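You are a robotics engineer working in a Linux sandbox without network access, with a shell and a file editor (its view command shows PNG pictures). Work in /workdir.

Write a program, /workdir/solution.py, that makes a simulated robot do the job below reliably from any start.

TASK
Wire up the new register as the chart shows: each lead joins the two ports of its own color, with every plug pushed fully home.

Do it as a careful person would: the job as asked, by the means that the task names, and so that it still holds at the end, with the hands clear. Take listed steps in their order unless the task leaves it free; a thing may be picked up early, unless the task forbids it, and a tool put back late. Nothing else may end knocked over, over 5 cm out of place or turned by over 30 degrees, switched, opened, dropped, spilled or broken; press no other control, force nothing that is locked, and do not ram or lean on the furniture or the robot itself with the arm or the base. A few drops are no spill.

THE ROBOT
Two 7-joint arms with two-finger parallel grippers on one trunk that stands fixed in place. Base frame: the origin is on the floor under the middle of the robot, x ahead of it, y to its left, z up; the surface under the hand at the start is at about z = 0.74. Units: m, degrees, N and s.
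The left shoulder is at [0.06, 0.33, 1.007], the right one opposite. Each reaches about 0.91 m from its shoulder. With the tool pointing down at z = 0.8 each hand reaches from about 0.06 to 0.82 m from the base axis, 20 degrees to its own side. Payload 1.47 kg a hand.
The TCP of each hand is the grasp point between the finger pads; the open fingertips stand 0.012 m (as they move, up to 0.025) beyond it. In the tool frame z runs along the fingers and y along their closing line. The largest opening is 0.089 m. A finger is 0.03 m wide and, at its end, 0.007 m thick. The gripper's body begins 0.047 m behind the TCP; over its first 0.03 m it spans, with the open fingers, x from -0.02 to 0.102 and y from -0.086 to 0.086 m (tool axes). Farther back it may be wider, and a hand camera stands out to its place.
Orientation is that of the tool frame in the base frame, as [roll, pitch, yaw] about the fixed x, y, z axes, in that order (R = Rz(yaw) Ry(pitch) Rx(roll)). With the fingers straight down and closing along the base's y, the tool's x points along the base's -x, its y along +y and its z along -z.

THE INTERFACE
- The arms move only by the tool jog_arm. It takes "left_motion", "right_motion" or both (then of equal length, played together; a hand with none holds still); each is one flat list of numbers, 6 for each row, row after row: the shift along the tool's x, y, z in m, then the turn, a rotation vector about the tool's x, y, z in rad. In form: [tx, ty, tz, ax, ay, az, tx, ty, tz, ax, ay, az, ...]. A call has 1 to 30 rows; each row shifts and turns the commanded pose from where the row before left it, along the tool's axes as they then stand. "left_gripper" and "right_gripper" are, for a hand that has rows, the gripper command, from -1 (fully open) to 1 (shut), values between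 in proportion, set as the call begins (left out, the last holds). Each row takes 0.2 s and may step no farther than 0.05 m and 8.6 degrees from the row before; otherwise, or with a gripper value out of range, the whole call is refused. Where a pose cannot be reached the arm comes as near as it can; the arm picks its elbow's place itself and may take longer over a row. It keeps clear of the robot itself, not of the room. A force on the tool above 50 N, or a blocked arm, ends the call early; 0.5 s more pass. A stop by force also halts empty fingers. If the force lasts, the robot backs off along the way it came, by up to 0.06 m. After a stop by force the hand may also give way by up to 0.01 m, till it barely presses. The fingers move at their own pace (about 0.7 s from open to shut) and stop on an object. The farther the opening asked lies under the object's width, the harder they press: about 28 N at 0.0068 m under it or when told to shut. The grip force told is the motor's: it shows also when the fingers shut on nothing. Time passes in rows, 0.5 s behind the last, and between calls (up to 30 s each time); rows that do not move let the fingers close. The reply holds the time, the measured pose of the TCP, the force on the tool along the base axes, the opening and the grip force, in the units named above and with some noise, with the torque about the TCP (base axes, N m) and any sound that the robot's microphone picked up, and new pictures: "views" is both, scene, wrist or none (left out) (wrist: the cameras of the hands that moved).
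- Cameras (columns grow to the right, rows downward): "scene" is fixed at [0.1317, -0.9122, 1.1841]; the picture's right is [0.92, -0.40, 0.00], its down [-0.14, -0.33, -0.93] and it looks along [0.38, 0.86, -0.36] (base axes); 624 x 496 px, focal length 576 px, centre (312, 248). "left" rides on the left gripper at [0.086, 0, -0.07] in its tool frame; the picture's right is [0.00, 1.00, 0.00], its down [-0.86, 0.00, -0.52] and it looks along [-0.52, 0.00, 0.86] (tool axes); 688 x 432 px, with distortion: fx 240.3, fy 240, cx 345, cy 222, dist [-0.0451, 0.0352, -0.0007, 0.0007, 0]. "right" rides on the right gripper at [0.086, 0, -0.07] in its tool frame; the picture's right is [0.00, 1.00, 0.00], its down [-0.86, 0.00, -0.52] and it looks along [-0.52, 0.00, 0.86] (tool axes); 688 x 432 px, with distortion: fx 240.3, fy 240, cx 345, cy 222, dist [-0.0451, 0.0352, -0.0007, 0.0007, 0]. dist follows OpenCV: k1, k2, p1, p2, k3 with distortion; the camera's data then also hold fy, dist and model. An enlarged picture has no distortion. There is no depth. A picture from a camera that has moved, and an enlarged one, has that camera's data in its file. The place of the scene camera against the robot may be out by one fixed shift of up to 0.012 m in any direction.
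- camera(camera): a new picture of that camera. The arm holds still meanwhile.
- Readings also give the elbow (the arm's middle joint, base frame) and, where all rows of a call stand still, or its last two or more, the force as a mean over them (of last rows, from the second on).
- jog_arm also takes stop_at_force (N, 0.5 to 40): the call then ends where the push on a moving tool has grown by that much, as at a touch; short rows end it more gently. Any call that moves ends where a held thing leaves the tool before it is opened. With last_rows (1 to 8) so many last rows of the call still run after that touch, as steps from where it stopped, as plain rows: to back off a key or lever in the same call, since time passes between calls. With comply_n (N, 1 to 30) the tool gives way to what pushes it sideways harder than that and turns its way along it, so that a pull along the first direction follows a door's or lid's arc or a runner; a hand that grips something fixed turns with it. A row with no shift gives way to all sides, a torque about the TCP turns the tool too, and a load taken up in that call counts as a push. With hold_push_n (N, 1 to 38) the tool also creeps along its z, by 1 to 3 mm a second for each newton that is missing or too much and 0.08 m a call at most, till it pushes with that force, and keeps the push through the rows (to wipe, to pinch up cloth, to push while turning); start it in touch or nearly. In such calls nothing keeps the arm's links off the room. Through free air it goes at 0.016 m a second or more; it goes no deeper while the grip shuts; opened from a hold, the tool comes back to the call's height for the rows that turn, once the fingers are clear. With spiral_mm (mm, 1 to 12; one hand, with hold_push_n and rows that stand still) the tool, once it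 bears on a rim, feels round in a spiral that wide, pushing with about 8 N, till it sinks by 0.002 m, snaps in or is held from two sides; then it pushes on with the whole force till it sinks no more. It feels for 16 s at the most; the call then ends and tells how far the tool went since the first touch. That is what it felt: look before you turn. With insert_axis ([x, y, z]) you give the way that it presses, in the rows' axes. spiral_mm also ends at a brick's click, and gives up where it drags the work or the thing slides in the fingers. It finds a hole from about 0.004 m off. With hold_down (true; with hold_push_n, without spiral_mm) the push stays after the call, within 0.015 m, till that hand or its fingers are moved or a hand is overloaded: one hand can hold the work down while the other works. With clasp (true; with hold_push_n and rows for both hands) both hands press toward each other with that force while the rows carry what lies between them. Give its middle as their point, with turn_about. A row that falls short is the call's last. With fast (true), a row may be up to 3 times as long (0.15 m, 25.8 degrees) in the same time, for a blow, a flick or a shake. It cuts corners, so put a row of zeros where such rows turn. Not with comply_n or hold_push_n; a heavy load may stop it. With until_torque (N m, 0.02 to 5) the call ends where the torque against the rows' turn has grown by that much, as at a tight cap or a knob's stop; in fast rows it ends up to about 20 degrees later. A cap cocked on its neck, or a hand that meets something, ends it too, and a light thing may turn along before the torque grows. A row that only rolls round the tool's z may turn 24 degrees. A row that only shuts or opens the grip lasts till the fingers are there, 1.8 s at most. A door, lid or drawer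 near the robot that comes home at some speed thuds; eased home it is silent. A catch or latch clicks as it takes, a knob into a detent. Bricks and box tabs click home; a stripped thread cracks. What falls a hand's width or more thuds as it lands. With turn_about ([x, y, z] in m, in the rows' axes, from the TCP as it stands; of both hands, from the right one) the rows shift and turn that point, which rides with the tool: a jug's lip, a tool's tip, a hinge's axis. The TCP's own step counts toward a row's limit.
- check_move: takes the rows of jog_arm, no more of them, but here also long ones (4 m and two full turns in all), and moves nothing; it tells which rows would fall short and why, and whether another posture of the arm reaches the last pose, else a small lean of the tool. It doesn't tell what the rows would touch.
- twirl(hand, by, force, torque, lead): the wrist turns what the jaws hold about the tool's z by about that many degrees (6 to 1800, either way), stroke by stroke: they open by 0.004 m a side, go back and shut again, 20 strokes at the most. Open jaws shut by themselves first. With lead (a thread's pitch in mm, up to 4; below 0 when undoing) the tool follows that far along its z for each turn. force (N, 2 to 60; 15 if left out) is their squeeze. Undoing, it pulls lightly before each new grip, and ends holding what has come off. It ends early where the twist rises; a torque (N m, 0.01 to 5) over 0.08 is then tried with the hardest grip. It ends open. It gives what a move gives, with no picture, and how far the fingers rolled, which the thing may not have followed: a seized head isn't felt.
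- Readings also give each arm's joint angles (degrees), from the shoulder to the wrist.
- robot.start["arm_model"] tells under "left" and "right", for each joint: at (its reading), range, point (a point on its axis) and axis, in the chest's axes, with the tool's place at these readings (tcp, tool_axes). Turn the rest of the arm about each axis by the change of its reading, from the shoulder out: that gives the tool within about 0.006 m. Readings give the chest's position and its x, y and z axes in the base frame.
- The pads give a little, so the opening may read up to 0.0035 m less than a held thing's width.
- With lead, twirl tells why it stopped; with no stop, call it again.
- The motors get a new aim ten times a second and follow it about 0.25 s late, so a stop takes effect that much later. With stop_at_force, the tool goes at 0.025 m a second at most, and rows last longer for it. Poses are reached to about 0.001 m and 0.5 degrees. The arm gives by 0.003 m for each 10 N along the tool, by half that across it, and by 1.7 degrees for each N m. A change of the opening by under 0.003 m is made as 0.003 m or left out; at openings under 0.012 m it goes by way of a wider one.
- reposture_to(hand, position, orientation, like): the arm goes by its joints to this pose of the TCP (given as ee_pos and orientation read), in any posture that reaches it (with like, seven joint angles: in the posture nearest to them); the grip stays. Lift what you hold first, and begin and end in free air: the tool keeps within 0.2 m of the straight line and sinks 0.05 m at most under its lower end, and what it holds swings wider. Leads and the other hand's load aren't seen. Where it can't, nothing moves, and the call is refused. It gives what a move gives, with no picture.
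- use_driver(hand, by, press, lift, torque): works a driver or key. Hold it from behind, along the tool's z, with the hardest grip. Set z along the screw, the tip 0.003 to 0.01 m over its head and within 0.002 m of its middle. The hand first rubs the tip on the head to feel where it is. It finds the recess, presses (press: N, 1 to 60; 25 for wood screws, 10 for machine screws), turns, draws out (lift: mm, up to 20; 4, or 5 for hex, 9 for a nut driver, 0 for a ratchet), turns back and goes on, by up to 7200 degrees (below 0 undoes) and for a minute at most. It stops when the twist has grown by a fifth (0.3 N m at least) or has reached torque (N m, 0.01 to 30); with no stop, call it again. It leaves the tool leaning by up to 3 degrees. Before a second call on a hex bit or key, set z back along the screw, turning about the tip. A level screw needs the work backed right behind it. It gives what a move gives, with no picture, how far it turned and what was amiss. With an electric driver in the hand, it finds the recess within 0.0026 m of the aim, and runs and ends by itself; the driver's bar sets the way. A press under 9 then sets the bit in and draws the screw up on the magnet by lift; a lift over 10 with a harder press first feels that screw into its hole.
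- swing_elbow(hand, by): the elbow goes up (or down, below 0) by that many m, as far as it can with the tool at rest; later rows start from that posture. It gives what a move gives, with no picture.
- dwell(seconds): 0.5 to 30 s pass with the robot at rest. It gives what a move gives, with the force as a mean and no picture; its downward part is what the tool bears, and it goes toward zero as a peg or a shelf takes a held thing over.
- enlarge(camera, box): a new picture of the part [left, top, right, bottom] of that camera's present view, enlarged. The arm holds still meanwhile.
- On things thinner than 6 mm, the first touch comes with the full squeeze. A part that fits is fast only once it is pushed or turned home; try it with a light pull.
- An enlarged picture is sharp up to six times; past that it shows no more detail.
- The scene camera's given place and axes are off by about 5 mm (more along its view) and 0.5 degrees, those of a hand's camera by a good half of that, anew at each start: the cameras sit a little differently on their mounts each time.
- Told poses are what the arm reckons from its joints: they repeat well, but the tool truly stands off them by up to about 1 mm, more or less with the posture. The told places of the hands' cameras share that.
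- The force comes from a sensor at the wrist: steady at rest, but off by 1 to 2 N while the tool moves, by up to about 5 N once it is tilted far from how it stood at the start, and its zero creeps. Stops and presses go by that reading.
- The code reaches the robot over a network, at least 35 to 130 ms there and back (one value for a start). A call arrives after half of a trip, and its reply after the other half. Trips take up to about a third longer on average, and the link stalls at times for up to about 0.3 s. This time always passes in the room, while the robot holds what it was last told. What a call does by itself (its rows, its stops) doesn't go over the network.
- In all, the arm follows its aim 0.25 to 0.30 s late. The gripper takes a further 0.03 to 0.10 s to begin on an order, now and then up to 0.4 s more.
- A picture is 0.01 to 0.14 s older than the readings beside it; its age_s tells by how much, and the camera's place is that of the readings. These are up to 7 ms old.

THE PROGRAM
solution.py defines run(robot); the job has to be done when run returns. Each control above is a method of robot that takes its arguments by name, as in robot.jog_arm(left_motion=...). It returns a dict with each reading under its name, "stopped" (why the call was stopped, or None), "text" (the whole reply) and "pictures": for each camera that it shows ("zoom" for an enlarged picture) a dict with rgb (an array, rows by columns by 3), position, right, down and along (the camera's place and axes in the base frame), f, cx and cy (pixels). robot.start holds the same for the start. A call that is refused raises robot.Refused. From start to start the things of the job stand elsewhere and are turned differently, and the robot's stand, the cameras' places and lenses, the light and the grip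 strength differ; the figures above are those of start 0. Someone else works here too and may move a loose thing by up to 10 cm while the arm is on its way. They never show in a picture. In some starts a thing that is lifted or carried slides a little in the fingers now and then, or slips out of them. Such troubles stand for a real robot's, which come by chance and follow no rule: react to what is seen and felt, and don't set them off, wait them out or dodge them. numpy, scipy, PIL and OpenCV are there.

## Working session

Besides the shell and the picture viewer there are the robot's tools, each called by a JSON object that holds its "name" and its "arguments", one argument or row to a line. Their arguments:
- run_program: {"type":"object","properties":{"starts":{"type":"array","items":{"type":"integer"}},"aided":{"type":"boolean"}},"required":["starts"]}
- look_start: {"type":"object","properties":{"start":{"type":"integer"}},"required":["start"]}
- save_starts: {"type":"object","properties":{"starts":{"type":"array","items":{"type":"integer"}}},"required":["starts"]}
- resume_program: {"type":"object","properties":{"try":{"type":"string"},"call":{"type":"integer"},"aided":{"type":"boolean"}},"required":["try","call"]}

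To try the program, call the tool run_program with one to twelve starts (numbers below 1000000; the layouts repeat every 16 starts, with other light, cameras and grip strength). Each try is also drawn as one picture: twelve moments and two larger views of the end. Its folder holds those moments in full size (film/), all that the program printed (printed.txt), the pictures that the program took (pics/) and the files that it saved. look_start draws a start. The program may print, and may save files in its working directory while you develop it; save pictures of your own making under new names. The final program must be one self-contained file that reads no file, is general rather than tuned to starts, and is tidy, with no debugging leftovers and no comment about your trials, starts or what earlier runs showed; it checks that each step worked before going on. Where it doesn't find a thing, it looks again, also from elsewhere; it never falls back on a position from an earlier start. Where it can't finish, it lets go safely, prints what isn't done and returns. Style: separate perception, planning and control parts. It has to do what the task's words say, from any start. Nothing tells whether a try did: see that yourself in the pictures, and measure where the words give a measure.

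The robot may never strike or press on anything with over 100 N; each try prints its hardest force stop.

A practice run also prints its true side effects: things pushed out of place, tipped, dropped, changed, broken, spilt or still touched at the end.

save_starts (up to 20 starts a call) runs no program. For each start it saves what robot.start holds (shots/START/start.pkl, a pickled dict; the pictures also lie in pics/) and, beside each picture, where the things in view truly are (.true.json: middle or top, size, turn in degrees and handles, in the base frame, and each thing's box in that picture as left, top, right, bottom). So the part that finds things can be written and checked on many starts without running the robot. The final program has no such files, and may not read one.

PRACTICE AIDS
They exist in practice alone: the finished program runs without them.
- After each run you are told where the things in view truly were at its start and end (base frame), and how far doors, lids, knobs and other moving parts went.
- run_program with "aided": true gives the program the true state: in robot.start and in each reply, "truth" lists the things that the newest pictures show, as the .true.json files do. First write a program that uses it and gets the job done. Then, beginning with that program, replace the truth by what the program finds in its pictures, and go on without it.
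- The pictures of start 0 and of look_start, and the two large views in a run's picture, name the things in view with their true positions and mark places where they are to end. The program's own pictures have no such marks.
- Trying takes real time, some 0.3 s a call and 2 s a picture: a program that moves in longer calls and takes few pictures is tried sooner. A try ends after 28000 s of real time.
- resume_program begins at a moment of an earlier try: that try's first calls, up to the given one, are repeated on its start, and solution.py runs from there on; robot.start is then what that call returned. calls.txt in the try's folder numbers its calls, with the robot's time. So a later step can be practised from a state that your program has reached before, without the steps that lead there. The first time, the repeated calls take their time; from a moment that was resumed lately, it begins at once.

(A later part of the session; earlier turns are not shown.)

```bash
cd /workdir; cat src/50_control.py
```

```text
# ----------------------------------------------------------------------------
# Control: the arms
# ----------------------------------------------------------------------------

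def rows_along(path):
    return [np.r_[start.local(end.p), start.turn_to(end)] for start, end in zip(path, path[1:])]


def motions(rows):
    """The arguments for these rows of each hand, filled up to one length."""
    count = max(map(len, rows.values()))
    return {f"{side}_motion": np.vstack([*own, np.zeros((count - len(own), 6))]).ravel().tolist()
            for side, own in rows.items()}


class Arms:
    """Both arms, with the latest readings."""

    def __init__(self, robot):
        self.robot, self.readings = robot, robot.start
        self.arm = {side: Arm(self, side) for side in SIDES}

    def jog(self, rows, opening=None, **options):
        """Plays rows, given by side. Returns whether they all ran."""
        grippers = {} if opening is None else {f"{side}_gripper": 1 - 2 * opening[side] / FULL_OPENING for side in opening}
        for first in range(0, max(map(len, rows.values())), 30):
            part = {side: own[first:first + 30] for side, own in rows.items()}
            self.readings = self.robot.jog_arm(**motions(part), **grippers, **options)
            if self.readings["stopped"]:
                return False
        return True

    def follow(self, paths, opening=None, pace=1.0, **options):
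        rows = {side: rows_along(subdivide([self.arm[side].pose, *path], 0.046 * pace, 8.2 * pace))
                for side, path in paths.items()}
        return self.jog(rows, opening, **options)

    def can_follow(self, paths):
        rows = {side: rows_along([self.arm[side].pose, *path]) for side, path in paths.items()}
        try:
            return "fall short" not in self.robot.check_move(**motions(rows))["text"]
        except self.robot.Refused:
            return False


class Arm:
    """One arm, with its gripper and its camera."""

    def __init__(self, arms, side):
        self.arms, self.side = arms, side
        self.lens, self.lens_pose = View(arms.readings["pictures"][side]), self.pose
        self.shift, self.gains = np.zeros(3), np.ones(3)
        self.wrist_sense = np.sign(arms.readings["arm_model"][side]["axis"][-1][2])
        self.easy_posture = None

    def read(self, name):
        return np.array(self.arms.readings[f"{self.side}_{name}"], float)

    @property
    def pose(self):
        return Pose(self.read("ee_pos"), turn("xyz", self.read("orientation")))

    @property
    def force(self):
        return self.read("wrist_force")

    @property
    def width(self):
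        return float(self.read("gripper_width"))

    @property
    def heard_snap(self):
        return "snap" in self.arms.readings.get("heard", "")

    @property
    def unwinding(self):
        """The turn about the vertical that brings the wrist to the middle of its range."""
        return -self.wrist_sense * self.read("joint angles")[-1]

    def follow(self, path, opening=None, **options):
        return self.arms.follow({self.side: path}, None if opening is None else {self.side: opening}, **options)

    def feel_along(self, path, force):
        """Follows a path till a force of this size stops the hand and stays. Returns whether it got to the end."""
        rest, width = self.force, self.width
        poses = subdivide([self.pose, *path], 0.045, 8)[1:]
        for _ in range(4):
            if self.follow(poses, stop_at_force=force):
                return True
            gaps = [np.dot(self.pose.gap_to(pose), (1, 0.002)) for pose in poses]
            if np.linalg.norm(self.force - rest) > 0.5 * force or self.width < width - 0.002 or gaps[-1] < 0.006:
                break
            poses = poses[min(np.argmin(gaps) + 1, len(poses) - 1):]
        return False

    def nudge(self, shift, rotation=np.zeros(3), **options):
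        """Moves the arm's aim by one small step, given in the base's axes."""
        R = self.pose.R
        return self.arms.jog({self.side: [np.r_[shift @ R, rotation @ R]]}, **options)

    def set_opening(self, opening):
        self.arms.jog({self.side: [np.zeros(6)] * 2}, {self.side: opening})

    def view(self, picture):
        return View(picture, self.shift, self.gains)

    def picture(self):
        return self.arms.robot.camera(camera=self.side)["pictures"][self.side]

    def enlarged(self, points):
        """An enlarged picture that takes in these points."""
        pixels = self.lens.project(self.lens_pose.apply(self.pose.local(points.reshape(-1, 3))))
        pixels = np.clip(pixels, 0, self.lens.rgb.shape[1::-1])
        box = np.r_[np.floor(pixels.min(0)), np.ceil(pixels.max(0))].astype(int).tolist()
        return self.arms.robot.enlarge(camera=self.side, box=box)["pictures"]["zoom"]


# ----------------------------------------------------------------------------
# Control: looking
# ----------------------------------------------------------------------------

WIDE_OPEN = {side: FULL_OPENING for side in SIDES}


def calibrate(arms):
    """Finds each camera's colour cast and true place from its open fingers, seen against the table."""
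    pending = set(SIDES)
    for x, y in ((0.30, 0.22), (0.24, 0.12), (0.36, 0.32), (0.28, 0.40)):
        arms.follow({side: [camera_pose((x, y * OUTWARD[side], TABLE_Z + 0.34), 0, -12)] for side in SIDES}, WIDE_OPEN)
        for arm in [arms.arm[side] for side in SIDES if side in pending]:
            picture = arm.enlarged(arm.pose.apply([(0.045, 0.07, 0.03), (-0.025, -0.06, 0.0), (0.045, -0.07, 0.03),
                                                   (-0.025, 0.06, 0.0)]))
            shift = camera_shift(picture, arm.pose, arm.width)
            if shift is not None:
                arm.shift, arm.gains = shift, colour_gains(picture)
                pending.remove(arm.side)
        if not pending:
            return


def survey(arms):
    """Looks at the devices' fronts from more and more places till all ports are found. Returns them and their row."""
    views, found = [], None
    for x, left, right in ((0.30, 0.22, -0.32), (0.36, 0.05, -0.48), (0.36, 0.36, -0.14), (0.26, 0.14, -0.24)):
        places = {"left": (x, left, TABLE_Z + 0.31), "right": (x, right, TABLE_Z + 0.31)}
        arms.follow({side: [camera_pose(place, 0, 20)] for side, place in places.items()})
        views += [arm.view(arm.picture()) for arm in arms.arm.values()]
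        found = find_ports(views)
        if found and len(found[0]) == 2 * len(SHAPES):
            break
    return found


def look_over_table(arms, row, ports, shift):
    """Brings both hands to their overviews, in their usual postures, and maps the table."""
    goals = {side: overview_pose(row, side, shift) for side in SIDES}
    paths = {}
    for side, arm in arms.arm.items():
        drawn_back = in_lane(row, arm.pose.at_height(max(arm.pose.p[2], TABLE_Z + 0.13)), 0.14)
        paths[side] = [drawn_back, *swing(drawn_back, goals[side], arm.unwinding)]
    arms.follow(paths, WIDE_OPEN)
    for side, arm in arms.arm.items():
        joints = arm.read("joint angles")
        distance, degrees = arm.pose.gap_to(goals[side])
        if arm.easy_posture is None:
            arm.easy_posture = joints
        if distance > 0.02 or degrees > 8 or np.abs(joints - arm.easy_posture).max() > 80:
            orientation = Rotation.from_matrix(goals[side].R).as_euler("xyz", degrees=True)
            try:
                arms.readings = arms.robot.reposture_to(hand=side, position=goals[side].p.tolist(),
                                                        orientation=orientation.tolist(), like=arm.easy_posture.tolist())
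            except arms.robot.Refused:
                arm.follow([goals[side]])
    return map_table([arm.view(arm.picture()) for arm in arms.arm.values()], row, ports)


def look_at_grip(arm, row, ports, job):
    """The job, with its plug and its grip as the hand that hovers over them sees them."""
    plug, grip = job.plug, job.grip
    table = TableMap(arm.view(arm.enlarged(grip.spot.apply(grid((-0.055, 0.055), (-0.05, 0.05))))), row, ports)
    if grip.is_on_cable:
        shift = piece_shift(table, plug.colour, grip.piece)
        if shift is not None:
            return replace(job, plug=replace(plug, table=table), start=job.start.moved(shift),
                           grip=replace(grip, spot=grip.spot.moved(shift), piece=grip.piece + shift))
    else:
        for seen in sorted(find_plugs([table], plug.colour, 2), key=lambda seen: seen.pose.gap_to(plug.pose)):
            if np.all(np.less(seen.pose.gap_to(plug.pose), (0.02, 25))):
                return replace(job, plug=replace(seen, on_side=plug.on_side), start=seen.pose,
                               grip=replace(grip, spot=body_grip(seen).spot))
    raise Setback("it is no longer where it lay")


def home_in(arm, row, ports, job):
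    """Looks and shifts till the hand is right over the grip, and checks that the fingers have room."""
    for _ in range(3):
        aim, job = job.grip.spot, look_at_grip(arm, row, ports, job)
        grip = job.grip
        if not is_clear(row, grip.tool.moved(-0.003 * row.R[:, 0]), grip.opening):
            break
        if abs(aim.local(grip.spot.p)[1]) > 0.007:
            arm.follow([grip.tool.moved(HOVER * Z)])
            continue
        in_the_way = obstruction(job.plug, grip)
        if in_the_way > 1.5 * BLOCKED:
            break
        if in_the_way > 0.25 and not grip.is_on_cable:
            grip.rise = max(grip.rise, CABLE + 0.0005)
        return job
    raise Setback("there is no room for the fingers")


def look_at_port(arm, port, held):
    """Measures the port and the plug that is held before it. Returns the plug's pose in the tool's frame."""
    expected = arm.pose @ held
    area = np.vstack([expected.apply(body_corners((0.024, 0.02), -0.005)), port.pose.apply([(0, 0, 0.02)])])
    view = arm.view(arm.enlarged(area))
    plug = measure_held_plug(view, port.colour, expected)
    port.pose = measure_port(view, port, SHAPES[port.colour].width) or port.pose
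    return arm.pose.inverse() @ plug if plug else held


# ----------------------------------------------------------------------------
# Control: picking up, laying down and plugging in
# ----------------------------------------------------------------------------

TOUCH = 4.0             # ends a descent
SNAG = 6.0              # ends a carry
RIM_PUSH = 15.0         # a plug that has not begun to slide in by then stands on the rim
HARDEST_PUSH = 40.0
GIVE = np.array([0.0004, 0.00025, 0.00025])  # of the arm, in m per N: along a push and across it


def other_side(side):
    return SIDES[1 - SIDES.index(side)]


def hover(arms, row, job):
    """Brings the hand over the grip, while the other hand makes way."""
    arm, idle = arms.arm[job.side], other_side(job.side)
    path = job.approach_path(row, arm.pose)
    arms.follow({job.side: path, idle: [parking_pose(idle)]}, {job.side: job.grip.opening})
    if arm.pose.gap_to(path[-1])[0] > 0.01:
        raise Setback("the hand did not get over it")


def take_hold(arm, job):
    """Comes down, shuts the fingers and checks by their width what they hold. Returns its pose in the tool's frame."""
    grip, shape = job.grip, SHAPES[job.plug.colour]
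    arm.follow([grip.tool.moved(0.035 * Z)])
    if not arm.feel_along([grip.tool], TOUCH) and not grip.is_on_cable:
        arm.nudge(0.0005 * Z)
    if arm.pose.p[2] - replace(grip, rise=0).tool.p[2] > (0.002 if grip.is_on_cable else max(grip.rise, CABLE) + 0.002):
        raise Setback("a finger came down on something")
    arm.set_opening(0)
    is_exact = isinstance(job, Insertion)
    if is_exact and not shape.is_round and abs(arm.width - shape.height) < 0.001:
        raise LiesOnItsSide("the plug lies on its side")
    if grip.is_on_cable:
        is_held = 0.001 < arm.width < CABLE + 0.002
    else:
        is_held = abs(arm.width - shape.width) < 0.0006 if is_exact else arm.width > shape.height - 0.002
    if not is_held:
        raise Setback("the fingers did not get a clean hold")
    return Pose((arm.pose.inverse() @ job.start).p * (1, 0, 1), job.held.R) if is_exact else job.held


def carry(arm, row, job, held):
    width, start, end = arm.width, arm.pose, job.end_pose(held)
    if arm.feel_along(job.lifting_path(start), SNAG):
        path = job.carrying_path(row, arm.pose, end)
        if isinstance(job, LeadMove):
            arm.follow(path[:-1], pace=0.5)
            path = path[-1:]
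        arm.feel_along(path, SNAG)
    elif isinstance(job, LeadMove):
        arm.feel_along([start.moved(0.005 * Z)], SNAG)
    if arm.width < width - 0.002:
        raise Setback("it slipped out of the fingers")
    if arm.pose.gap_to(end)[0] > 0.01:
        raise Setback("it was held back on the way")


def lay_down(arm, row):
    """Lowers what the hand holds to the table, well before the devices."""
    arm.feel_along([in_lane(row, arm.pose, 0.11)], SNAG)
    arm.feel_along([resting_on_table(arm.pose, arm.width + SPARE_OPENING, 0.005)], TOUCH)


def let_go(arm):
    """Opens the fingers, a little for a plug and more for a cable, and draws them straight off."""
    arm.set_opening(max(arm.width + SPARE_OPENING, 0.028 * (arm.width < 2 * CABLE)))
    arm.feel_along([arm.pose.moved(-0.035 * arm.pose.R[:, 2])], 2 * SNAG)


def get_clear(arm, row):
    """Rises till no cable can hang on a finger unfelt. One that does is given slack and stripped off on the table."""
    for _ in range(4):
        low, rest = in_lane(row, arm.pose), arm.force
        if arm.feel_along([low, low.at_height(TABLE_Z + 0.28)], TOUCH):
            return
        pull = unit((arm.force - rest) * (1, 1, 0) + 1e-6 * row.R[:, 0])
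        low = resting_on_table(in_lane(row, low.moved(0.04 * pull)), arm.width, 0.002)
        arm.feel_along([low], 2 * SNAG)
        arm.set_opening(0.05 if arm.width < 0.04 else 0.015)


def tip_in_port(arm, port, held):
    """Where the held plug's tip is, in the port's frame, and the turn that would line the plug up."""
    plug = arm.pose @ held
    tip = port.pose.local(plug.ahead(HALF_BODY + SHAPES[port.colour].tip).p)
    return tip, plug.R @ plug.turn_to(port.pose)


def line_up(arm, port, held):
    """Brings the tip to just before the hole in ever shorter steps, each of which takes out the last one's miss."""
    for gap in (0.007, 0.003):
        arm.follow([port.seat.ahead(-SHAPES[port.colour].tip - gap) @ held.inverse()], stop_at_force=TOUCH)


def push_home(arm, port, held):
    """Pushes step by step, giving way sideways. Returns whether the plug snapped in."""
    rest, touched = arm.force, None
    for _ in range(45):
        tip, rotation = tip_in_port(arm, port, held)
        force = (arm.force - rest) @ port.pose.R
        if touched is None and -force[0] > 2.5:
            touched = tip[0]
        if -force[0] > HARDEST_PUSH or -force[0] > RIM_PUSH and tip[0] < touched + 0.001:
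            break
        if tip[0] > SHAPES[port.colour].tip + 0.005:
            break
        step = -0.7 * tip if touched is None else 0.00012 * force
        step[0] = 0.0015 if touched is None else 0.002
        arm.nudge(port.pose.R @ step, 0.5 * rotation)
        if arm.heard_snap:
            arm.nudge(0.002 * port.pose.R[:, 0])
            unload(arm, rest)
            return True
    unload(arm, rest)
    return False


def unload(arm, rest):
    """Takes the arm's aim back till the hand hardly presses."""
    for _ in range(4):
        force = arm.force - rest
        if np.linalg.norm(force) < 4:
            return
        arm.nudge(GIVE * force)


def feel_home(arm, port):
    """Feels round the rim in a spiral and pushes. Returns whether the plug snapped in."""
    axis = (port.pose.R[:, 0] @ arm.pose.R).tolist()
    arm.arms.jog({arm.side: [np.zeros(6)] * 10}, hold_push_n=25, spiral_mm=4, insert_axis=axis)
    return arm.heard_snap


def plug_in(arm, port, held):
    for attempt in range(3):
        held = look_at_port(arm, port, held)
        line_up(arm, port, held)
        if feel_home(arm, port) if attempt else push_home(arm, port, held):
            port.filled = True
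            return
        arm.follow([port.seat.ahead(-STAND_OFF) @ held.inverse()])
    raise Setback("the plug did not go in")


def do_job(arms, row, ports, job):
    arm = arms.arm[job.side]
    hover(arms, row, job)
    job = home_in(arm, row, ports, job)
    try:
        held = take_hold(arm, job)
    except Setback:
        let_go(arm)
        raise
    try:
        carry(arm, row, job, held)
        if isinstance(job, Insertion):
            plug_in(arm, job.port, held)
    except Setback:
        if arm.width > 0.001:
            lay_down(arm, row)
        let_go(arm)
        get_clear(arm, row)
        raise
    let_go(arm)


# ----------------------------------------------------------------------------
# The whole job
# ----------------------------------------------------------------------------

MOST_ROUNDS = 45
OTHER_OVERVIEWS = ((0.0, 0.0), (-0.05, -0.10), (0.02, 0.12), (-0.09, 0.04))


def wire_up(arms, row, ports):
    """Plugs in lead after lead, till the pictures show a plug in every port or nothing more can be done."""
    def is_possible(job):
        idle = other_side(job.side)
        return arms.can_follow({job.side: job.whole_path(row, arms.arm[job.side].pose), idle: [parking_pose(idle)]})

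    planner, fruitless = Planner(row, ports, is_possible), 0
    for _ in range(MOST_ROUNDS):
        tables = look_over_table(arms, row, ports, OTHER_OVERVIEWS[fruitless])
        if all(port.filled for port in ports):
            return
        job = planner.choose(loose_plugs(tables, ports), tables)
        fruitless = 0 if job else fruitless + 1
        if fruitless == len(OTHER_OVERVIEWS):
            return
        if job:
            try:
                do_job(arms, row, ports, job)
                planner.note(job, None)
            except Setback as setback:
                print(f"{job.plug.colour} lead: {setback}; looking again.")
                planner.note(job, setback)


def run(robot):
    arms = Arms(robot)
    calibrate(arms)
    ports, row = survey(arms) or ([], None)
    ports = [port for port in ports if mate_of(port, ports)]
    if ports:
        wire_up(arms, row, ports)
    undone = [colour for colour in SHAPES if sum(port.filled for port in ports if port.colour == colour) < 2]
    print(f"Not done: the {', '.join(undone)} lead(s)." if undone else "All leads are plugged in.")
```

```bash
cd /workdir; sed -n '/^class LeadLift/,/^AT_HOME/p' src/40_plan.py; cat src/30_plugs.py
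```

```text
class LeadLift(LeadMove):
    """A whole lead's way to another place, hanging from its bend. The x of its poses points from there to its `ends`.

    It is peeled off the table and laid down again along a slope, so that nothing is dragged.
    """
    ends: np.ndarray = None

    def lifting_path(self, start):
        peeled = start.moved(0.85 * (self.ends - self.start.p) * (1, 1, 0) + 0.9 * LOOP_LENGTH * Z)
        return [start.moved(0.008 * Z), peeled, peeled.at_height(start.p[2] + HANGING)]

    def touchdown(self, end):
        return end.moved((LOOP_LENGTH + 0.01) * self.target.R[:, 0] + LOOP_LENGTH * Z)

    def carrying_path(self, row, lifted, end):
        touchdown = self.touchdown(end)
        return [*swing(in_lane(row, lifted), touchdown.at_height(lifted.p[2]), self.carrying_turn), touchdown,
                touchdown.toward(end, 0.93), end]

    def key_poses(self):
        (tool, _), (end, turned) = super().key_poses()
        lifted = self.lifting_path(tool)[-1]
        return [(tool, 0), (lifted, 0), (self.touchdown(end).at_height(lifted.p[2]), turned), (end, turned)]


def stretch(side, tool):
    """How near a pose is to the end of the arm's reach; from 1 on it is beyond it."""
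    return max(0, (np.linalg.norm(tool.p - 0.25 * tool.R[:, 2] - SHOULDERS[side]) - 0.60) / 0.15)


def strain(side, tool, turned):
    """The same, for the arm's reach and the wrist's range, if the hand has turned so far from the overview."""
    wrist = abs(azimuth(tool.p - 0.25 * tool.R[:, 2] - SHOULDERS[side]) - 12 * OUTWARD[side] - turned)
    return max(stretch(side, tool), (wrist - 165) / 75)


def with_hands(row, job):
    """A job as either hand could do it, the easiest way first, but for what is plainly out of reach."""
    poses, jobs = job.key_poses(), []
    nearest = wrap(job.grip.tool.yaw - row.yaw)
    for side, reaching in itertools.product(SIDES, (nearest, nearest - np.copysign(360, nearest))):
        effort = max(strain(side, pose, reaching + turned) for pose, turned in poses)
        if effort < 1:
            jobs.append(replace(job, side=side, reaching_turn=reaching, cost=effort + abs(reaching) / 1000))
    if jobs and is_clear(row, poses[-1][0], job.grip.opening):
        yield from sorted(jobs, key=lambda job: job.cost)


# ----------------------------------------------------------------------------
# Planning: grips
# ----------------------------------------------------------------------------

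ROLL = 52               # a plug that is laid down at this lean falls off its side
# The fingers straighten what they pinch, and the cable stays so: a lead that is lifted right at its bend comes
# down spread wide. These are the costs of lifting it so many points before the bend.
LIFTING_COSTS = {0: 1.0, 2: 0.6, 3: 0.2, 4: 0.0, 5: 0.05, 6: 0.15, 7: 0.25, 8: 0.35, 9: 0.45}
BLOCKED = 2.0           # a grip that costs this much for what lies in its way is not tried


def obstruction(plug, grip):
    """The cost of what lies where the fingers come down, and across what they are to grip."""
    table, spot = plug.table, grip.spot.at_height(TABLE_Z)
    foreign = table.others[plug.colour]
    along = np.arange(-FINGER_HALF_WIDTH, FINGER_HALF_WIDTH + 0.004, 0.002)
    beside = np.arange(grip.width / 2 + 0.002, grip.opening / 2 + FINGER_THICKNESS, 0.0015)
    if grip.is_on_cable:
        between, in_the_way = grid(along, np.linspace(-0.5, 0.5, 6) * grip.width, CABLE), table.clutter
    else:
        between = grid(along, np.linspace(-0.3, 0.3, 4) * grip.width, plug.section[1])
        in_the_way = np.where(table.body_mask(plug.pose, plug.section, 0.002), foreign, table.clutter)
    under_fingers = table.at(in_the_way, spot.apply(grid(along, np.r_[beside, -beside], CABLE / 2)))
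    return 6 * np.mean(under_fingers > 0.5) + 25 * np.mean(table.at(foreign, spot.apply(between)) > 0.5)


def body_grip(plug, **style):
    return Grip(plug.pose.ahead(-GRIP_SETBACK), SHAPES[plug.colour].width, **style)


def cable_grips(cable, index, cost):
    """The two grips at a point of a cable, wide enough for its bend there."""
    bend = (sag(cable, index, 2) + sag(cable, index, 3)) / 2
    grip = Grip(cable_pose(cable, index).moved(bend / 2), CABLE + 0.003 + np.linalg.norm(bend),
                cable[max(index - 6, 0):index + 7], rise=-0.0015, cost=cost)
    return [grip, replace(grip, is_reversed=True)]


def inserting_grips(plug):
    return [] if plug.is_hidden else [body_grip(plug, tilt=5), body_grip(plug, tilt=13, cost=0.4)]


def rolling_grips(plug):
    return [body_grip(plug, is_reversed=is_reversed, rise=0.008) for is_reversed in (False, True)]


def moving_grips(plug):
    grips = [] if plug.is_hidden else [body_grip(plug), body_grip(plug, is_reversed=True, cost=0.2)]
    for index in (4, 6, 8, 11, 14, 18, 22, 27, 32):
        if index + 3 < len(plug.cable):
            grips += cable_grips(plug.cable, index, 0.2 + 0.04 * index)
    return grips


def leg_grips(plug, before_bend, cost):
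    """The grips on a plug's leg of the lead, so many points before the bend."""
    index = bend_index(plug.cable) - before_bend
    return cable_grips(plug.cable, index, cost) if 8 <= index < len(plug.cable) - 3 else []


def usable(row, plug, grips):
    """Those of the grips that the hand has room for, with the cost of what lies in their way."""
    for grip in grips:
        tool = grip.tool
        has_room = all(is_clear(row, tool.moved(rise * Z), grip.opening) for rise in (0, 0.03, HOVER))
        is_on_table = row.local(grip.spot.p)[0] > -TABLE_DEPTH - 0.01
        if has_room and is_on_table and (cost := obstruction(plug, grip)) < BLOCKED:
            yield replace(grip, cost=grip.cost + cost)


# ----------------------------------------------------------------------------
# Planning: places
# ----------------------------------------------------------------------------

# A lead's homes: its bend's distance from the devices and from the row's middle, and whether its plugs point outward.
# Leads wait beyond the ends of the row, where none that is plugged in covers or sweeps them. From the other two
# places either plug swings round the bend to its port.
WAITING_PLACES = ((0.215, 0.62, False), (0.115, 0.62, False))
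PLUGGING_PLACES = ((0.215, 0.03, True), (0.215, 0.28, False))
AT_HOME = 0.06


# ----------------------------------------------------------------------------
# Perception: plugs and cables
# ----------------------------------------------------------------------------

def body_corners(section, inset=0.0):
    halves = np.array([HALF_BODY, section[0] / 2, section[1] / 2]) - inset
    return np.array(list(itertools.product((-1, 1), repeat=3))) * halves


def body_outline(view, pose, section):
    """The silhouette of a plug's rounded body from this view, but for where its collar hides it."""
    corners = body_corners(section, BODY_ROUNDING)
    hull = corners[cv2.convexHull(view.project(pose.apply(corners)).astype(np.float32), returnPoints=False).ravel()]
    sides = list(zip(hull, np.roll(hull, -1, axis=0)))
    outline = Outline([(start, end, (0, 0, 0)) for start, end in sides], BODY_ROUNDING, spacing=0.0007)
    behind = np.linspace(-HALF_BODY, -HALF_BODY - 2 * COLLAR, 30)[:, None] * X
    collar = view.project(pose.apply(behind))
    distance = np.linalg.norm(outline.pixels(view, pose)[0][:, None] - collar, axis=2).min(1)
    return outline.part(distance > 0.0043 * view.focal[0] / view.depth(pose.p))


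class TableMap:
    """One view laid out on the table, a millimetre a cell, with the places of each colour."""

    CELL = 0.001
    LEVEL = 0.005
    OVERHANG = 0.045

    def __init__(self, view, row, ports):
        self.view = view
        depth, half_length = TABLE_DEPTH + self.OVERHANG, TABLE_HALF_LENGTH - 0.005
        self.frame = row @ Pose(np.array([-depth, -half_length, self.LEVEL]))
        cells = grid(np.arange(0, depth, self.CELL), np.arange(0, 2 * half_length, self.CELL))
        pixels = view.project(self.frame.apply(cells))
        rgb = sample(view.rgb, pixels)
        brightness = rgb.mean(2)
        self.seen = view.shows(pixels)
        self.grey = np.median(brightness[self.seen]) if self.seen.any() else 1.0
        self.seen &= rgb.max(2) > 0.45 * self.grey
        plain = self.seen & (np.ptp(rgb, axis=2) < 0.2 * brightness)
        filled = np.where(plain, np.maximum(brightness, 0.85 * self.grey), self.grey)
        grey = cv2.medianBlur(np.clip(filled, 1, 255).astype(np.uint8), 61).astype(np.float32)
        self.masks = {colour: mask * self.seen for colour, mask in colour_masks(rgb, grey).items()}
        self.masks["white"][:round(self.OVERHANG / self.CELL) + 2] = 0  # the floor
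        self.masks["white"][-14:] = 0  # the devices' shiny feet
        self.range = np.linalg.norm(self.frame.apply(cells) - view.origin, axis=2) + ~self.seen
        self.loose = np.ones(self.seen.shape, bool)
        for port in ports:
            if port.filled:
                self.loose &= ~self.body_mask(port.seat, (FLAT.width, SQUARE.height), 0.005)

    def clutter(self):
        return np.max(list(self.masks.values()), axis=0)

    def others(self):
        """For each colour, the places of all the others."""
        return {colour: np.max([self.masks[name] for name in SHAPES if name != colour], axis=0) for colour in SHAPES}

    def cells(self, points):
        """The map's (column, row) where the view shows these points."""
        rays = points - self.view.origin
        reach = (self.frame.p[2] - self.view.origin[2]) / rays[..., 2:]
        return self.frame.local(self.view.origin + reach * rays)[..., 1::-1] / self.CELL

    def body_mask(self, pose, section, margin):
        """The cells that a plug's body, grown by a margin, covers in the view."""
        corners = self.cells(pose.apply(body_corners(section, -margin))).round().astype(np.int32)
        return cv2.fillConvexPoly(np.zeros(self.seen.shape, np.uint8), cv2.convexHull(corners), 1) > 0

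    def at(self, layer, points):
        cells = self.cells(points)
        return ndimage.map_coordinates(layer, [cells[..., 1], cells[..., 0]], order=0)

    def place_of(self, cell):
        return self.frame.apply(np.r_[cell, 0] * self.CELL)


def map_table(views, row, ports):
    """The maps of two views, each filled in where the other one sees much better."""
    tables = [TableMap(view, row, ports) for view in views]
    for table, other in zip(tables, tables[::-1]):
        for colour, mask in table.masks.items():
            np.copyto(mask, other.masks[colour], where=other.range < table.range - 0.12)
    return tables


def nearest_table(tables, point):
    return min(tables, key=lambda table: np.linalg.norm(table.view.origin - point))


def plug_template(width, heading):
    """Weights for a plug's own colour, 2 mm a cell: for it on the body and the tail, against it all round."""
    cells = Pose(np.zeros(3), turn("z", heading)).local(grid(*[(np.arange(86) - 42.5) * TableMap.CELL] * 2))
    along, across = cells[..., 0], np.abs(cells[..., 1])
    body = (np.abs(along) < HALF_BODY - 0.001) & (across < width / 2 - 0.001)
    tail = (along < -HALF_BODY - 0.003) & (along > -0.040) & (across < 0.0022)
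    nose = (along > HALF_BODY + 0.006) & (along < 0.040) & (across < 0.004)
    flank = (np.abs(along) < HALF_BODY + 0.012) & (across > width / 2 + 0.002) & (across < width / 2 + 0.008)
    shoulder = (np.abs(np.abs(along) - HALF_BODY - 0.007) < 0.004) & (across > 0.005) & (across < width / 2 + 0.002)
    inside = body / body.sum() + 0.5 * tail / tail.sum()
    outside = 0.4 * nose / nose.sum() + 0.6 * flank / flank.sum() + 0.5 * shoulder / shoulder.sum()
    return 4 * halved(inside), 4 * halved(outside)


def halved(layer):
    return cv2.resize(layer.astype(np.float32), None, fx=0.5, fy=0.5, interpolation=cv2.INTER_AREA)


HEADINGS = np.arange(0, 360, 8)
TEMPLATES = {shape: [plug_template(shape.width, heading) for heading in HEADINGS] for shape in (FLAT, SQUARE, BARREL)}


def match_plug(table, colour, own, allowed, cell):
    """The score and the pose of the best fit of a plug near this cell of the map."""
    search, reach = 16, 16 + 43
    window = tuple(slice(index, index + 2 * reach) for index in cell)
    own, allowed = (halved(np.pad(layer, reach)[window]) for layer in (own, allowed))
    scores = np.array([cv2.matchTemplate(allowed, inside, cv2.TM_CCORR) - cv2.matchTemplate(own, outside, cv2.TM_CCORR)
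                       for inside, outside in TEMPLATES[SHAPES[colour]]])
    k, *shift = np.unravel_index(np.argmax(scores), scores.shape)
    return scores.max(), Pose(table.place_of(cell + 2 * np.array(shift) - search - 0.5), table.frame.turned(HEADINGS[k]).R)


def plug_candidates(table, colour):
    """Scores and rough poses of what looks like a loose plug of this colour, even if a cable crosses it."""
    own = table.masks[colour] * table.loose
    allowed = np.maximum(own, 0.6 * table.others[colour])
    thick = cv2.GaussianBlur(own, (0, 0), 4.0)
    peaks = np.argwhere((thick == cv2.dilate(thick, np.ones((21, 21)))) & (thick > 0.62))
    peaks = sorted(peaks, key=lambda cell: -thick[tuple(cell)])
    spots = [cell for k, cell in enumerate(peaks) if all(np.linalg.norm(cell - other) > 8 for other in peaks[:k])]
    return [match_plug(table, colour, own, allowed, cell) for cell in spots[:10]]


def refine_plug(table, colour, rough):
    """Fits the body's silhouette, lying flat and lying on its side. Returns the better plug, or None."""
    view, shade = table.view, colour_shade(table.view, colour)
    scale = view.focal[0] / view.depth(rough.p)
    fits = []
    for on_side in (False,) if SHAPES[colour].is_round else (False, True):
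        section = Plug(colour, rough, on_side).section
        rest = rough.at_height(TABLE_Z + section[1] / 2)
        rest = Pose(view.on_plane(view.project(rough.p), rest.p, Z)[0], rough.R)

        def place(values):
            return rest @ Pose(np.r_[values[:2], 0], turn("z", values[2]))

        outline = body_outline(view, rest, section)
        reaches = np.maximum(np.array([0.004, 0.002, 0.001]) * scale, 2)
        values, _ = fit_outline(view, shade, outline, place, (0.004, 0.004, 8), reaches)
        offsets, _ = edge_offsets(shade, *outline.pixels(view, place(values)), reaches[1])
        misfit = np.mean(np.minimum(np.abs(offsets) / scale, 0.002)) + 0.0002 * on_side
        fits.append((misfit, Plug(colour, place(values), on_side, table)))
    misfit, plug = min(fits, key=lambda fit: fit[0])
    return plug if misfit < 0.0014 else None


def find_plugs(tables, colour, wanted):
    """At most so many loose plugs of one colour: the surest ones, each from the nearest view."""
    sightings = [(score - np.linalg.norm(pose.p - table.view.origin), pose, table)
                 for table in tables for score, pose in plug_candidates(table, colour) if score > 0.9]
    plugs = []
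    for _, pose, table in sorted(sightings, key=lambda sighting: -sighting[0]):
        if len(plugs) < wanted and all(lie_apart(pose, table, plug) for plug in plugs):
            plug = refine_plug(table, colour, pose)
            if plug:
                plug.cable = trace_cable(table, colour, plug.pose.ahead(-HALF_BODY - COLLAR))
                plugs.append(plug)
    return plugs


def lie_apart(pose, table, plug):
    """Whether a sighting is another plug than this one. Two views put the same plug a little apart."""
    along, across, _ = np.abs(plug.pose.local(pose.p))
    return along > 0.024 or across > (0.011 if table is plug.table else 0.016)


CABLE_STEP = 0.006


def trace_cable(table, colour, start):
    """Follows a cable backward from a pose on it, also under other cables. Points are CABLE_STEP apart."""
    allowed = np.maximum(table.masks[colour], 0.4 * table.others[colour])
    points, heading = [start.at_height(TABLE_Z + CABLE / 2).p], start.yaw + 180
    bends, last_seen = np.arange(-40, 41, 4), 1
    while len(points) < min(LEAD_LENGTH / CABLE_STEP, last_seen + 8):
        angles = np.radians(heading + bends)
        ways = np.c_[np.cos(angles), np.sin(angles), np.zeros(len(angles))]
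        probes = points[-1] + ways[:, None] * np.linspace(0.003, 0.014, 8)[:, None]
        scores = table.at(allowed, probes).mean(1)
        best = np.argmax(ndimage.gaussian_filter1d(scores, 1.2) - 0.15 * (bends / 40) ** 2)
        if scores[best] < 0.25:
            break
        heading += bends[best]
        points.append(points[-1] + CABLE_STEP * ways[best])
        if table.at(table.masks[colour], points[-1][None])[0] > 0.3:
            last_seen = len(points)
    return centred(table, colour, np.array(points[:last_seen]))


def centred(table, colour, cable):
    """The traced points, each moved across to the cable's middle."""
    if len(cable) < 3:
        return cable
    normals = np.cross(Z, np.gradient(cable, axis=0))
    normals /= np.linalg.norm(normals, axis=1, keepdims=True)
    offsets = np.linspace(-0.006, 0.006, 13)
    weights = table.at(table.masks[colour], cable[:, None] + normals[:, None] * offsets[:, None])
    return cable + normals * (weights @ offsets / (weights.sum(1) + 0.5))[:, None]


def sag(cable, index, span):
    """From a point of a cable to the middle of the chord that reaches so many points to either side."""
    return (cable[index - span] + cable[index + span]) / 2 - cable[index]


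def bend_index(cable):
    """Where a traced cable bends most about its middle; if no bend shows, where its middle would be."""
    sags = {index: np.linalg.norm(sag(cable, index, 5)) for index in range(26, min(len(cable) - 5, 52))}
    return max((index for index in sags if sags[index] > 0.009), key=sags.get, default=40)


def bend_of(plug):
    """The bend of a plug's lead, or the nearest point to it that shows."""
    return plug.cable[min(bend_index(plug.cable), len(plug.cable) - 1)]


def covered_length(plug):
    """How much of a plug's cable lies under other leads."""
    steps = np.arange(0, len(plug.cable) - 1, 0.125)
    points = np.stack([np.interp(steps, np.arange(len(plug.cable)), column) for column in plug.cable.T], 1)
    table = plug.table
    is_covered = table.at(table.others[plug.colour], points) > table.at(table.masks[plug.colour], points) + 0.3
    return is_covered.sum() * CABLE_STEP / 8


def cable_pose(cable, index):
    """The pose on a traced cable at one of its points, heading for its first."""
    return Pose(cable[index], turn("z", azimuth(cable[max(index - 2, 0)] - cable[index + 2])))


def cable_through(table, colour, place):
    """The pose on a straight piece of cable that runs through this place, or None."""
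    piece = grid(np.linspace(-0.015, 0.015, 16), (-0.0012, 0, 0.0012))
    poses = [Pose(place, turn("z", degrees)) for degrees in range(0, 180, 4)]
    scores = table.at(table.masks[colour], np.array([pose.apply(piece) for pose in poses])).mean((1, 2))
    return poses[np.argmax(scores)] if scores.max() > 0.6 else None


def piece_shift(table, colour, piece):
    """The least shift that puts these points of a cable onto it as this map shows it, or None."""
    shifts = grid(*[np.arange(-0.03, 0.0301, 0.001)] * 2).reshape(-1, 3)
    matches = table.at(cv2.GaussianBlur(table.masks[colour], (0, 0), 1.5), shifts[:, None] + piece).mean(1)
    best = np.argmax(matches - 6 * np.linalg.norm(shifts, axis=1))
    return shifts[best] if matches[best] > 0.4 else None


def hidden_plugs(tables, colour, known):
    """Plugs at those ends of the longest piece of a lead's cable that lie at none of the known points."""
    traces = [(np.zeros((0, 3)), None)]
    for table in tables:
        cells = np.argwhere(ndimage.binary_erosion(table.masks[colour] * table.loose > 0.6))
        for cell in cells[::len(cells) // 5 + 1]:
            seed = cable_through(table, colour, table.place_of(cell))
            if seed:
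                halves = trace_cable(table, colour, seed), trace_cable(table, colour, seed.turned(180))
                traces.append((np.vstack([halves[0][::-1], halves[1][1:]]), table))
    cable, table = max(traces, key=lambda trace: len(trace[0]))
    ends = [Plug(colour, cable_pose(way, 4).ahead(0.026), False, table, way[4:], True)
            for way in (cable, cable[::-1]) if len(cable) > 15]
    gaps = [min((np.linalg.norm((end.pose.p - point)[:2]) for point in known), default=1) for end in ends]
    return [ends[k] for k in np.argsort(gaps)[::-1] if gaps[k] > 0.04]


def loose_plugs(tables, ports):
    """The plugs that are still to be plugged in."""
    plugs = []
    for colour in SHAPES:
        own = [port for port in ports if port.colour == colour]
        wanted = sum(not port.filled for port in own)
        found = find_plugs(tables, colour, wanted) if wanted else []
        if wanted and not found:
            found = hidden_plugs(tables, colour, [port.seat.p for port in own if port.filled])[:wanted]
        plugs += found
    return plugs


def holds_plug(tables, port):
    """Whether the nearest view shows a plug of the port's colour in it."""
    table = nearest_table(tables, port.pose.p)
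    back = grid(np.linspace(-0.013, -0.003, 6), np.linspace(-0.003, 0.003, 4), SHAPES[port.colour].height / 2)
    rgb = sample(table.view.rgb, table.view.project(port.seat.apply(back)))
    return colour_masks(rgb, table.grey)[port.colour].mean() > 0.3


def measure_held_plug(view, colour, expected):
    """The pose of the plug between the fingers, which may have slid from the expected one; or None."""
    shape, shade = SHAPES[colour], colour_shade(view, colour)

    def place(values):
        along, across, widening, lengthening = values
        return expected @ Pose(np.array([along, across, 0]), np.diag([1 + lengthening, 1 + widening, 1]))

    outline, ends = (body_outline(view, expected, (shape.width, shape.height)) for _ in range(2))
    ends.part(np.abs(ends.tangents[:, 1]) > 0.7)
    ends.part(np.abs(ends.points[:, 1]) > 0.003)
    trials = [(along, 0, 0, 0) for along in np.arange(-0.009, 0.0091, 0.0005)]
    start = best_placement(view, shade, ends, place, trials, 3)
    values, found = fit_outline(view, shade, outline, place, (0.004, 0.0005, 0.05, 0.01), (4, 3, 2), start)
    return place(values * (1, 1, 0, 0)) if found.mean() > 0.4 else None
```

```bash
cd /workdir; cat dev/build.sh; ls dev runs | head -80; cat dev/show.sh; cat dev/ov.py
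```

```text
#!/bin/bash
# build.sh [clean] [extra file]
cd /workdir
if [ "$1" = clean ]; then cat src/*.py > solution.py; else cat src/*.py dev/debug.py $1 > solution.py; fi
python -c "import solution" && rm -rf __pycache__ && wc -l solution.py
dev:
base.py
build.sh
debug.py
geo.py
lib.py
main.py
mont.py
ov.py
show.sh

runs:
002_start0
003_start0
004_start0
005_start0
006_start0
007_start0
007_start1
007_start10
007_start11
007_start13
007_start3
007_start4
007_start6
008_start0
009_start0
009_start1
009_start13
009_start3
010_start0
010_start1
010_start13
010_start3
011_start0
011_start1
011_start13
011_start3
012_start0
012_start1
012_start13
012_start3
013_start13
013_start2
013_start3
013_start5
014_start10
014_start11
014_start12
014_start14
014_start15
014_start4
014_start6
014_start7
014_start8
014_start9
015_start1
015_start3
015_start4
015_start7
#!/bin/bash
# show.sh run : the main lines of a log
grep -E "^(choose_job|look_at_grip|take_hold|measure_|push_home|feel_home|do_job|Trace|  File|[A-Za-z]*Error|NOTE)|stopped|REFUSED|fall short|rep" /workdir/runs/$1/log.txt | sed -e 's/Grip(tilt=//; s/lean=//; s/is_reversed=//; s/the force on the tool changed by as much as was asked.*/FORCE/; s/ ([0-9.]*s)$//' | cut -c1-${2:-200}
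import sys; sys.path.insert(0,'/workdir/dev')
from lib import *
ims=[]
for a in sys.argv[3:]:
    run,*sl=a.split(':'); o=overviews(run,float(sys.argv[2]))
    ims+=o[int(sl[0]):int(sl[1])] if sl else o
sheet(ims,int(sys.argv[1]))
```

```bash
cd /workdir; cat dev/debug.py; cat dev/lib.py; sed -n 48,70p runs/015_start7/calls.txt | cut -c1-220
```

```text
# ======================= DEBUG WRAPPER (development only) =======================
import pickle, time, traceback
def LOG(*a):
    with open('log.txt', 'a') as f: print(*a, file=f)
def _r(v, n=1, k=1): return np.round(np.asarray(v, float) * k, n).tolist()
def _ps(p): return 'None' if p is None else f"{_r(p.p, 1, 1000)} {_r(Rotation.from_matrix(p.R).as_euler('xyz', degrees=True))}"
class _Robot:
    def __init__(s, r): s.r, s.start, s.Refused, s.n, s.clock = r, r.start, r.Refused, 0, 0
    def __getattr__(s, name):
        def call(**kw):
            t0 = time.time()
            try: out = getattr(s.r, name)(**kw)
            except s.r.Refused as e:
                LOG('   REFUSED', name, e); raise
            s.n += 1; s.clock = out.get('clock', s.clock)
            opts = {k: (round(v, 3) if isinstance(v, float) else v) for k, v in kw.items() if 'motion' not in k}
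            if name == 'check_move': LOG(f'   #{s.n} check', out['text'][:170].replace('\n', ' | '), f'{time.time()-t0:.1f}s')
            elif name in ('camera', 'enlarge'): LOG(f'   #{s.n} {name}', opts, [p['rgb'].shape for p in out['pictures'].values()])
            else:
                sides = [c for c in SIDES if c + '_motion' in kw or kw.get('hand') == c]
                rows = len(kw.get(sides[0] + '_motion', [])) // 6
                LOG(f'   #{s.n} t{s.clock} {name[:3]}{rows}', *(f"{c[0].upper()} {_r(out[c+'_ee_pos'],1,1000)} {_r(out[c+'_orientation'])} F{_r(out[c+'_wrist_force'])} w{out[c+'_gripper_width']*1000:.1f}" + (f" q{_r(out[c+'_joint angles'],0)}" if rows != 1 else '') for c in sides), opts or '', out.get('heard', ''), out['stopped'] or '')
            return out
        return call
_DUMP = []
def _trace(name, show, dump=None):
    f = globals()[name]
    def g(*a, **k):
        t0 = time.process_time()
        try: out = f(*a, **k)
        except Setback as e:
            LOG(f'{name}: SETBACK {e}'); raise
        LOG(f'{name}:', show(out, *a), f'({time.process_time()-t0:.1f}s)')
        if dump: _DUMP.append((name, _R.n, dump(out, *a))); pickle.dump(_DUMP, open('dump.pkl', 'wb'))
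        return out
    globals()[name] = g
def _pp(p): return (p.pose.p, p.pose.R)
def _pl(p): return f"{p.colour}{_r(p.pose.p[:2],0,1000)}h{p.pose.yaw:.0f}{'SIDE' if p.on_side else ''}{'HIDDEN' if p.is_hidden else ''}"
def _job(j): return 'None' if j is None else f"{j.side} {_pl(j.plug)} {'CABLE' if j.grip.is_on_cable else 'body'}{_r(j.grip.spot.p[:2],0,1000)} t{j.grip.tilt:.0f}{' rev' if j.grip.is_reversed else ''} c{j.grip.cost:.2f} -> {type(j).__name__} {_r(j.target.p[:2],0,1000)}h{j.target.yaw:.0f} turns {j.reaching_turn:.0f} {j.carrying_turn:.0f} cost {j.cost:.2f}"
_trace('camera_shift', lambda o, *a: None if o is None else _r(o, 1, 1000))
_trace('survey', lambda o, a: None if o is None else (_ps(o[1]), [(p.colour, _r(p.pose.p[:2], 1, 1000)) for p in o[0]]),
       lambda o, a: dict(row=(o[1].p, o[1].R), ports=[(p.colour, *_pp(p)) for p in o[0]], cal={c: (m.shift, m.gains) for c, m in a.arm.items()}))
_trace('loose_plugs', lambda o, t, ports: ' '.join(map(_pl, o)) + ' filled ' + ' '.join(f'{p.colour[0]}{int(p.filled)}{int(holds_plug(t, p))}' for p in ports if p.filled or holds_plug(t, p)),
       lambda o, t, ports: dict(filled=[p.filled for p in ports], plugs=[(p.colour, *_pp(p), p.on_side, p.cable) for p in o]))
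choose_job = Planner.choose; _trace('choose_job', lambda o, *a: _job(o)); Planner.choose = choose_job
_trace('look_at_grip', lambda o, arm, row, ports, j: _pl(o.plug) + f' obs {obstruction(o.plug, o.grip):.2f} moved ' + _ps(j.grip.spot.inverse() @ o.grip.spot))
_trace('take_hold', lambda o, arm, j: f'w {arm.width} z {arm.pose.p[2]} ' + _ps(o))
_trace('measure_held_plug', lambda o, v, c, e: _ps(o and e.inverse() @ o), lambda o, v, c, e: dict(colour=c, expected=(e.p, e.R), out=o and (o.p, o.R)))
_trace('measure_port', lambda o, v, p, g: _ps(o and p.pose.inverse() @ o) + ' at ' + _ps(o), lambda o, v, p, g: dict(colour=p.colour, port=_pp(p), out=o and (o.p, o.R)))
_trace('push_home', lambda o, arm, port, held, *a: f'{o} {port.colour} tip {_r(tip_in_port(arm, port, held)[0], 1, 1000)}')
_trace('feel_home', lambda o, *a: o)
_trace('do_job', lambda o, *a: 'OK')
_run = run
def run(robot):
    global _R
    _R = _Robot(robot)
    try: _run(_R)
    except Exception:
        LOG(traceback.format_exc()); print(traceback.format_exc()[-600:])
    print('clock', _R.clock, 'calls', _R.n)
import glob, pickle, json, time, sys, types
_src=''.join(open(f).read() for f in sorted(glob.glob('/workdir/src/*.py')))
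open('/workdir/dev/main.py','w').write(_src)
sys.path.insert(0,'/workdir/dev')
from main import *
import main
from PIL import Image
def toolpose(st,side): return Pose(np.array(st[side+'_ee_pos']),Rotation.from_euler('xyz',st[side+'_orientation'],degrees=True).as_matrix())
def loadpic(run,name):
    p=json.load(open(f'{run}/pics/{name}.json'))
    p={k:(np.array(v) if isinstance(v,list) else v) for k,v in p.items()}
    p['rgb']=np.array(Image.open(f'{run}/pics/{name}.png').convert('RGB'))
    return p
def mapimage(tables):
    ims=[]
    for t in tables:
        cells=grid(*[np.arange(n)*t.CELL for n in t.seen.shape])
        P=t.frame.apply(cells); ims.append((sample(t.view.rgb,t.view.project(P)),np.linalg.norm(P-t.view.origin,axis=2)+10*~t.view.shows(t.view.project(P)),t.masks['white']))
    k=np.argmin([i[1] for i in ims],0)
    im=np.choose(k[...,None],[i[0] for i in ims]); w=np.choose(k,[i[2] for i in ims])
    im=np.clip(im*130/np.median(im),0,255); im[w>0.5]=(255,255,255)
    return np.ascontiguousarray(im.astype('u1'))
def drawplugs(im,t,plugs):
    for p in plugs:
        c=lambda P:(t.frame.local(P)[...,1::-1]/t.CELL).round().astype(np.int32)
        w=p.section[0]/2
        cv2.polylines(im,[c(p.pose.apply([[-.016,-w,0],[.016,-w,0],[.028,0,0],[.016,w,0],[-.016,w,0]]))],True,(0,255,255) if p.on_side else (255,0,255),1)
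        if p.cable is not None:
            for q in c(p.cable): cv2.circle(im,tuple(q),1,(0,0,0),-1)
    return im
import re, os
def picnames(run):
    """my call number -> picture name"""
    ns=[int(m.group(1)) for m in re.finditer(r'#(\d+) (camera|enlarge)',open(f'/workdir/runs/{run}/log.txt').read())]
    fs=sorted((os.path.basename(f)[:-4] for f in glob.glob(f'/workdir/runs/{run}/pics/*.png') if not os.path.basename(f).startswith('000')),key=lambda n:int(n.split('_')[0]))
    return dict(zip(ns,fs))
def pic(run,n): return loadpic(f'/workdir/runs/{run}',picnames(run)[n])
def dump(run): return pickle.load(open(f'/workdir/runs/{run}/dump.pkl','rb'))
def sheet(ims,cols,size=None,out='/tmp/a.png'):
    ims=[cv2.resize(i,size,interpolation=cv2.INTER_AREA) if size else i for i in ims]
    while len(ims)%cols: ims.append(ims[0]*0)
    Image.fromarray(np.vstack([np.hstack(ims[cols*i:cols*i+cols]) for i in range(len(ims)//cols)])).save(out)
def label(im,t): cv2.putText(im,t,(4,18),0,0.6,(255,0,255),2); return im
def overviews(run,scale=0.6):
    D=dump(run); S=[d for k,n,d in D if k=='survey'][0]; row=Pose(*S['row']); ports=[Port(c,Pose(p,R)) for c,p,R in S['ports']]
    ims=[]
    for k,n,d in D:
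        if k=='loose_plugs':
            T=[TableMap(View(pic(run,n-1+i),*S['cal'][c]),row,ports) for i,c in enumerate(SIDES)]
            pl=[Plug(c,Pose(p,R),o,cable=cb) for c,p,R,o,cb in d['plugs']]
            im=np.ascontiguousarray(drawplugs(mapimage(T),T[0],pl)[::-1,::-1])
            ims.append(label(cv2.resize(im,None,fx=scale,fy=scale,interpolation=cv2.INTER_AREA),f'{run} #{n}'))
    return ims
def scene(run,n):
    D=dump(run); S=[d for k,m,d in D if k=='survey'][0]; row=Pose(*S['row']); ports=[Port(c,Pose(p,R)) for c,p,R in S['ports']]
    d=[d for k,m,d in D if k=='loose_plugs' and m==n][0]
    for p,f in zip(ports,d['filled']): p.filled=f
    return row,ports,map_table([View(pic(run,n-1+i),*S['cal'][c]) for i,c in enumerate(SIDES)],row,ports)
def rounds(run): return [m for k,m,d in dump(run) if k=='loose_plugs']
def pl(p): return f"{p.colour}{(p.pose.p[:2]*1000).round().astype(int).tolist()}h{p.pose.yaw:.0f}{'SIDE'*p.on_side}{'HIDDEN'*p.is_hidden}"
def jb(j): return 'None' if j is None else f"{j.side} {pl(j.plug)} {'CABLE' if j.grip.is_on_cable else 'body'}{(j.grip.spot.p[:2]*1000).round()} t{j.grip.tilt:.0f}{' rev'*j.grip.is_reversed} c{j.grip.cost:.2f} -> {type(j).__name__} {(j.target.p[:2]*1000).round()}h{j.target.yaw:.0f} turns {j.reaching_turn:.0f} {j.carrying_turn:.0f} cost {j.cost:.2f}"
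48 142.1 s jog_arm
49 146.3 s jog_arm
50 146.4 s camera
51 146.4 s camera
52 149.6 s check_move
53 155.4 s jog_arm
54 155.5 s enlarge
55 156.7 s jog_arm
56 158.6 s jog_arm
57 160.0 s jog_arm
58 178.6 s jog_arm
59 185.2 s jog_arm
60 188.7 s jog_arm
61 190.5 s jog_arm
62 191.9 s jog_arm
63 193.9 s jog_arm
64 198.1 s jog_arm
65 198.1 s camera
66 198.2 s camera
67 200.9 s check_move
68 204.3 s jog_arm
69 204.3 s enlarge
70 205.6 s jog_arm
```

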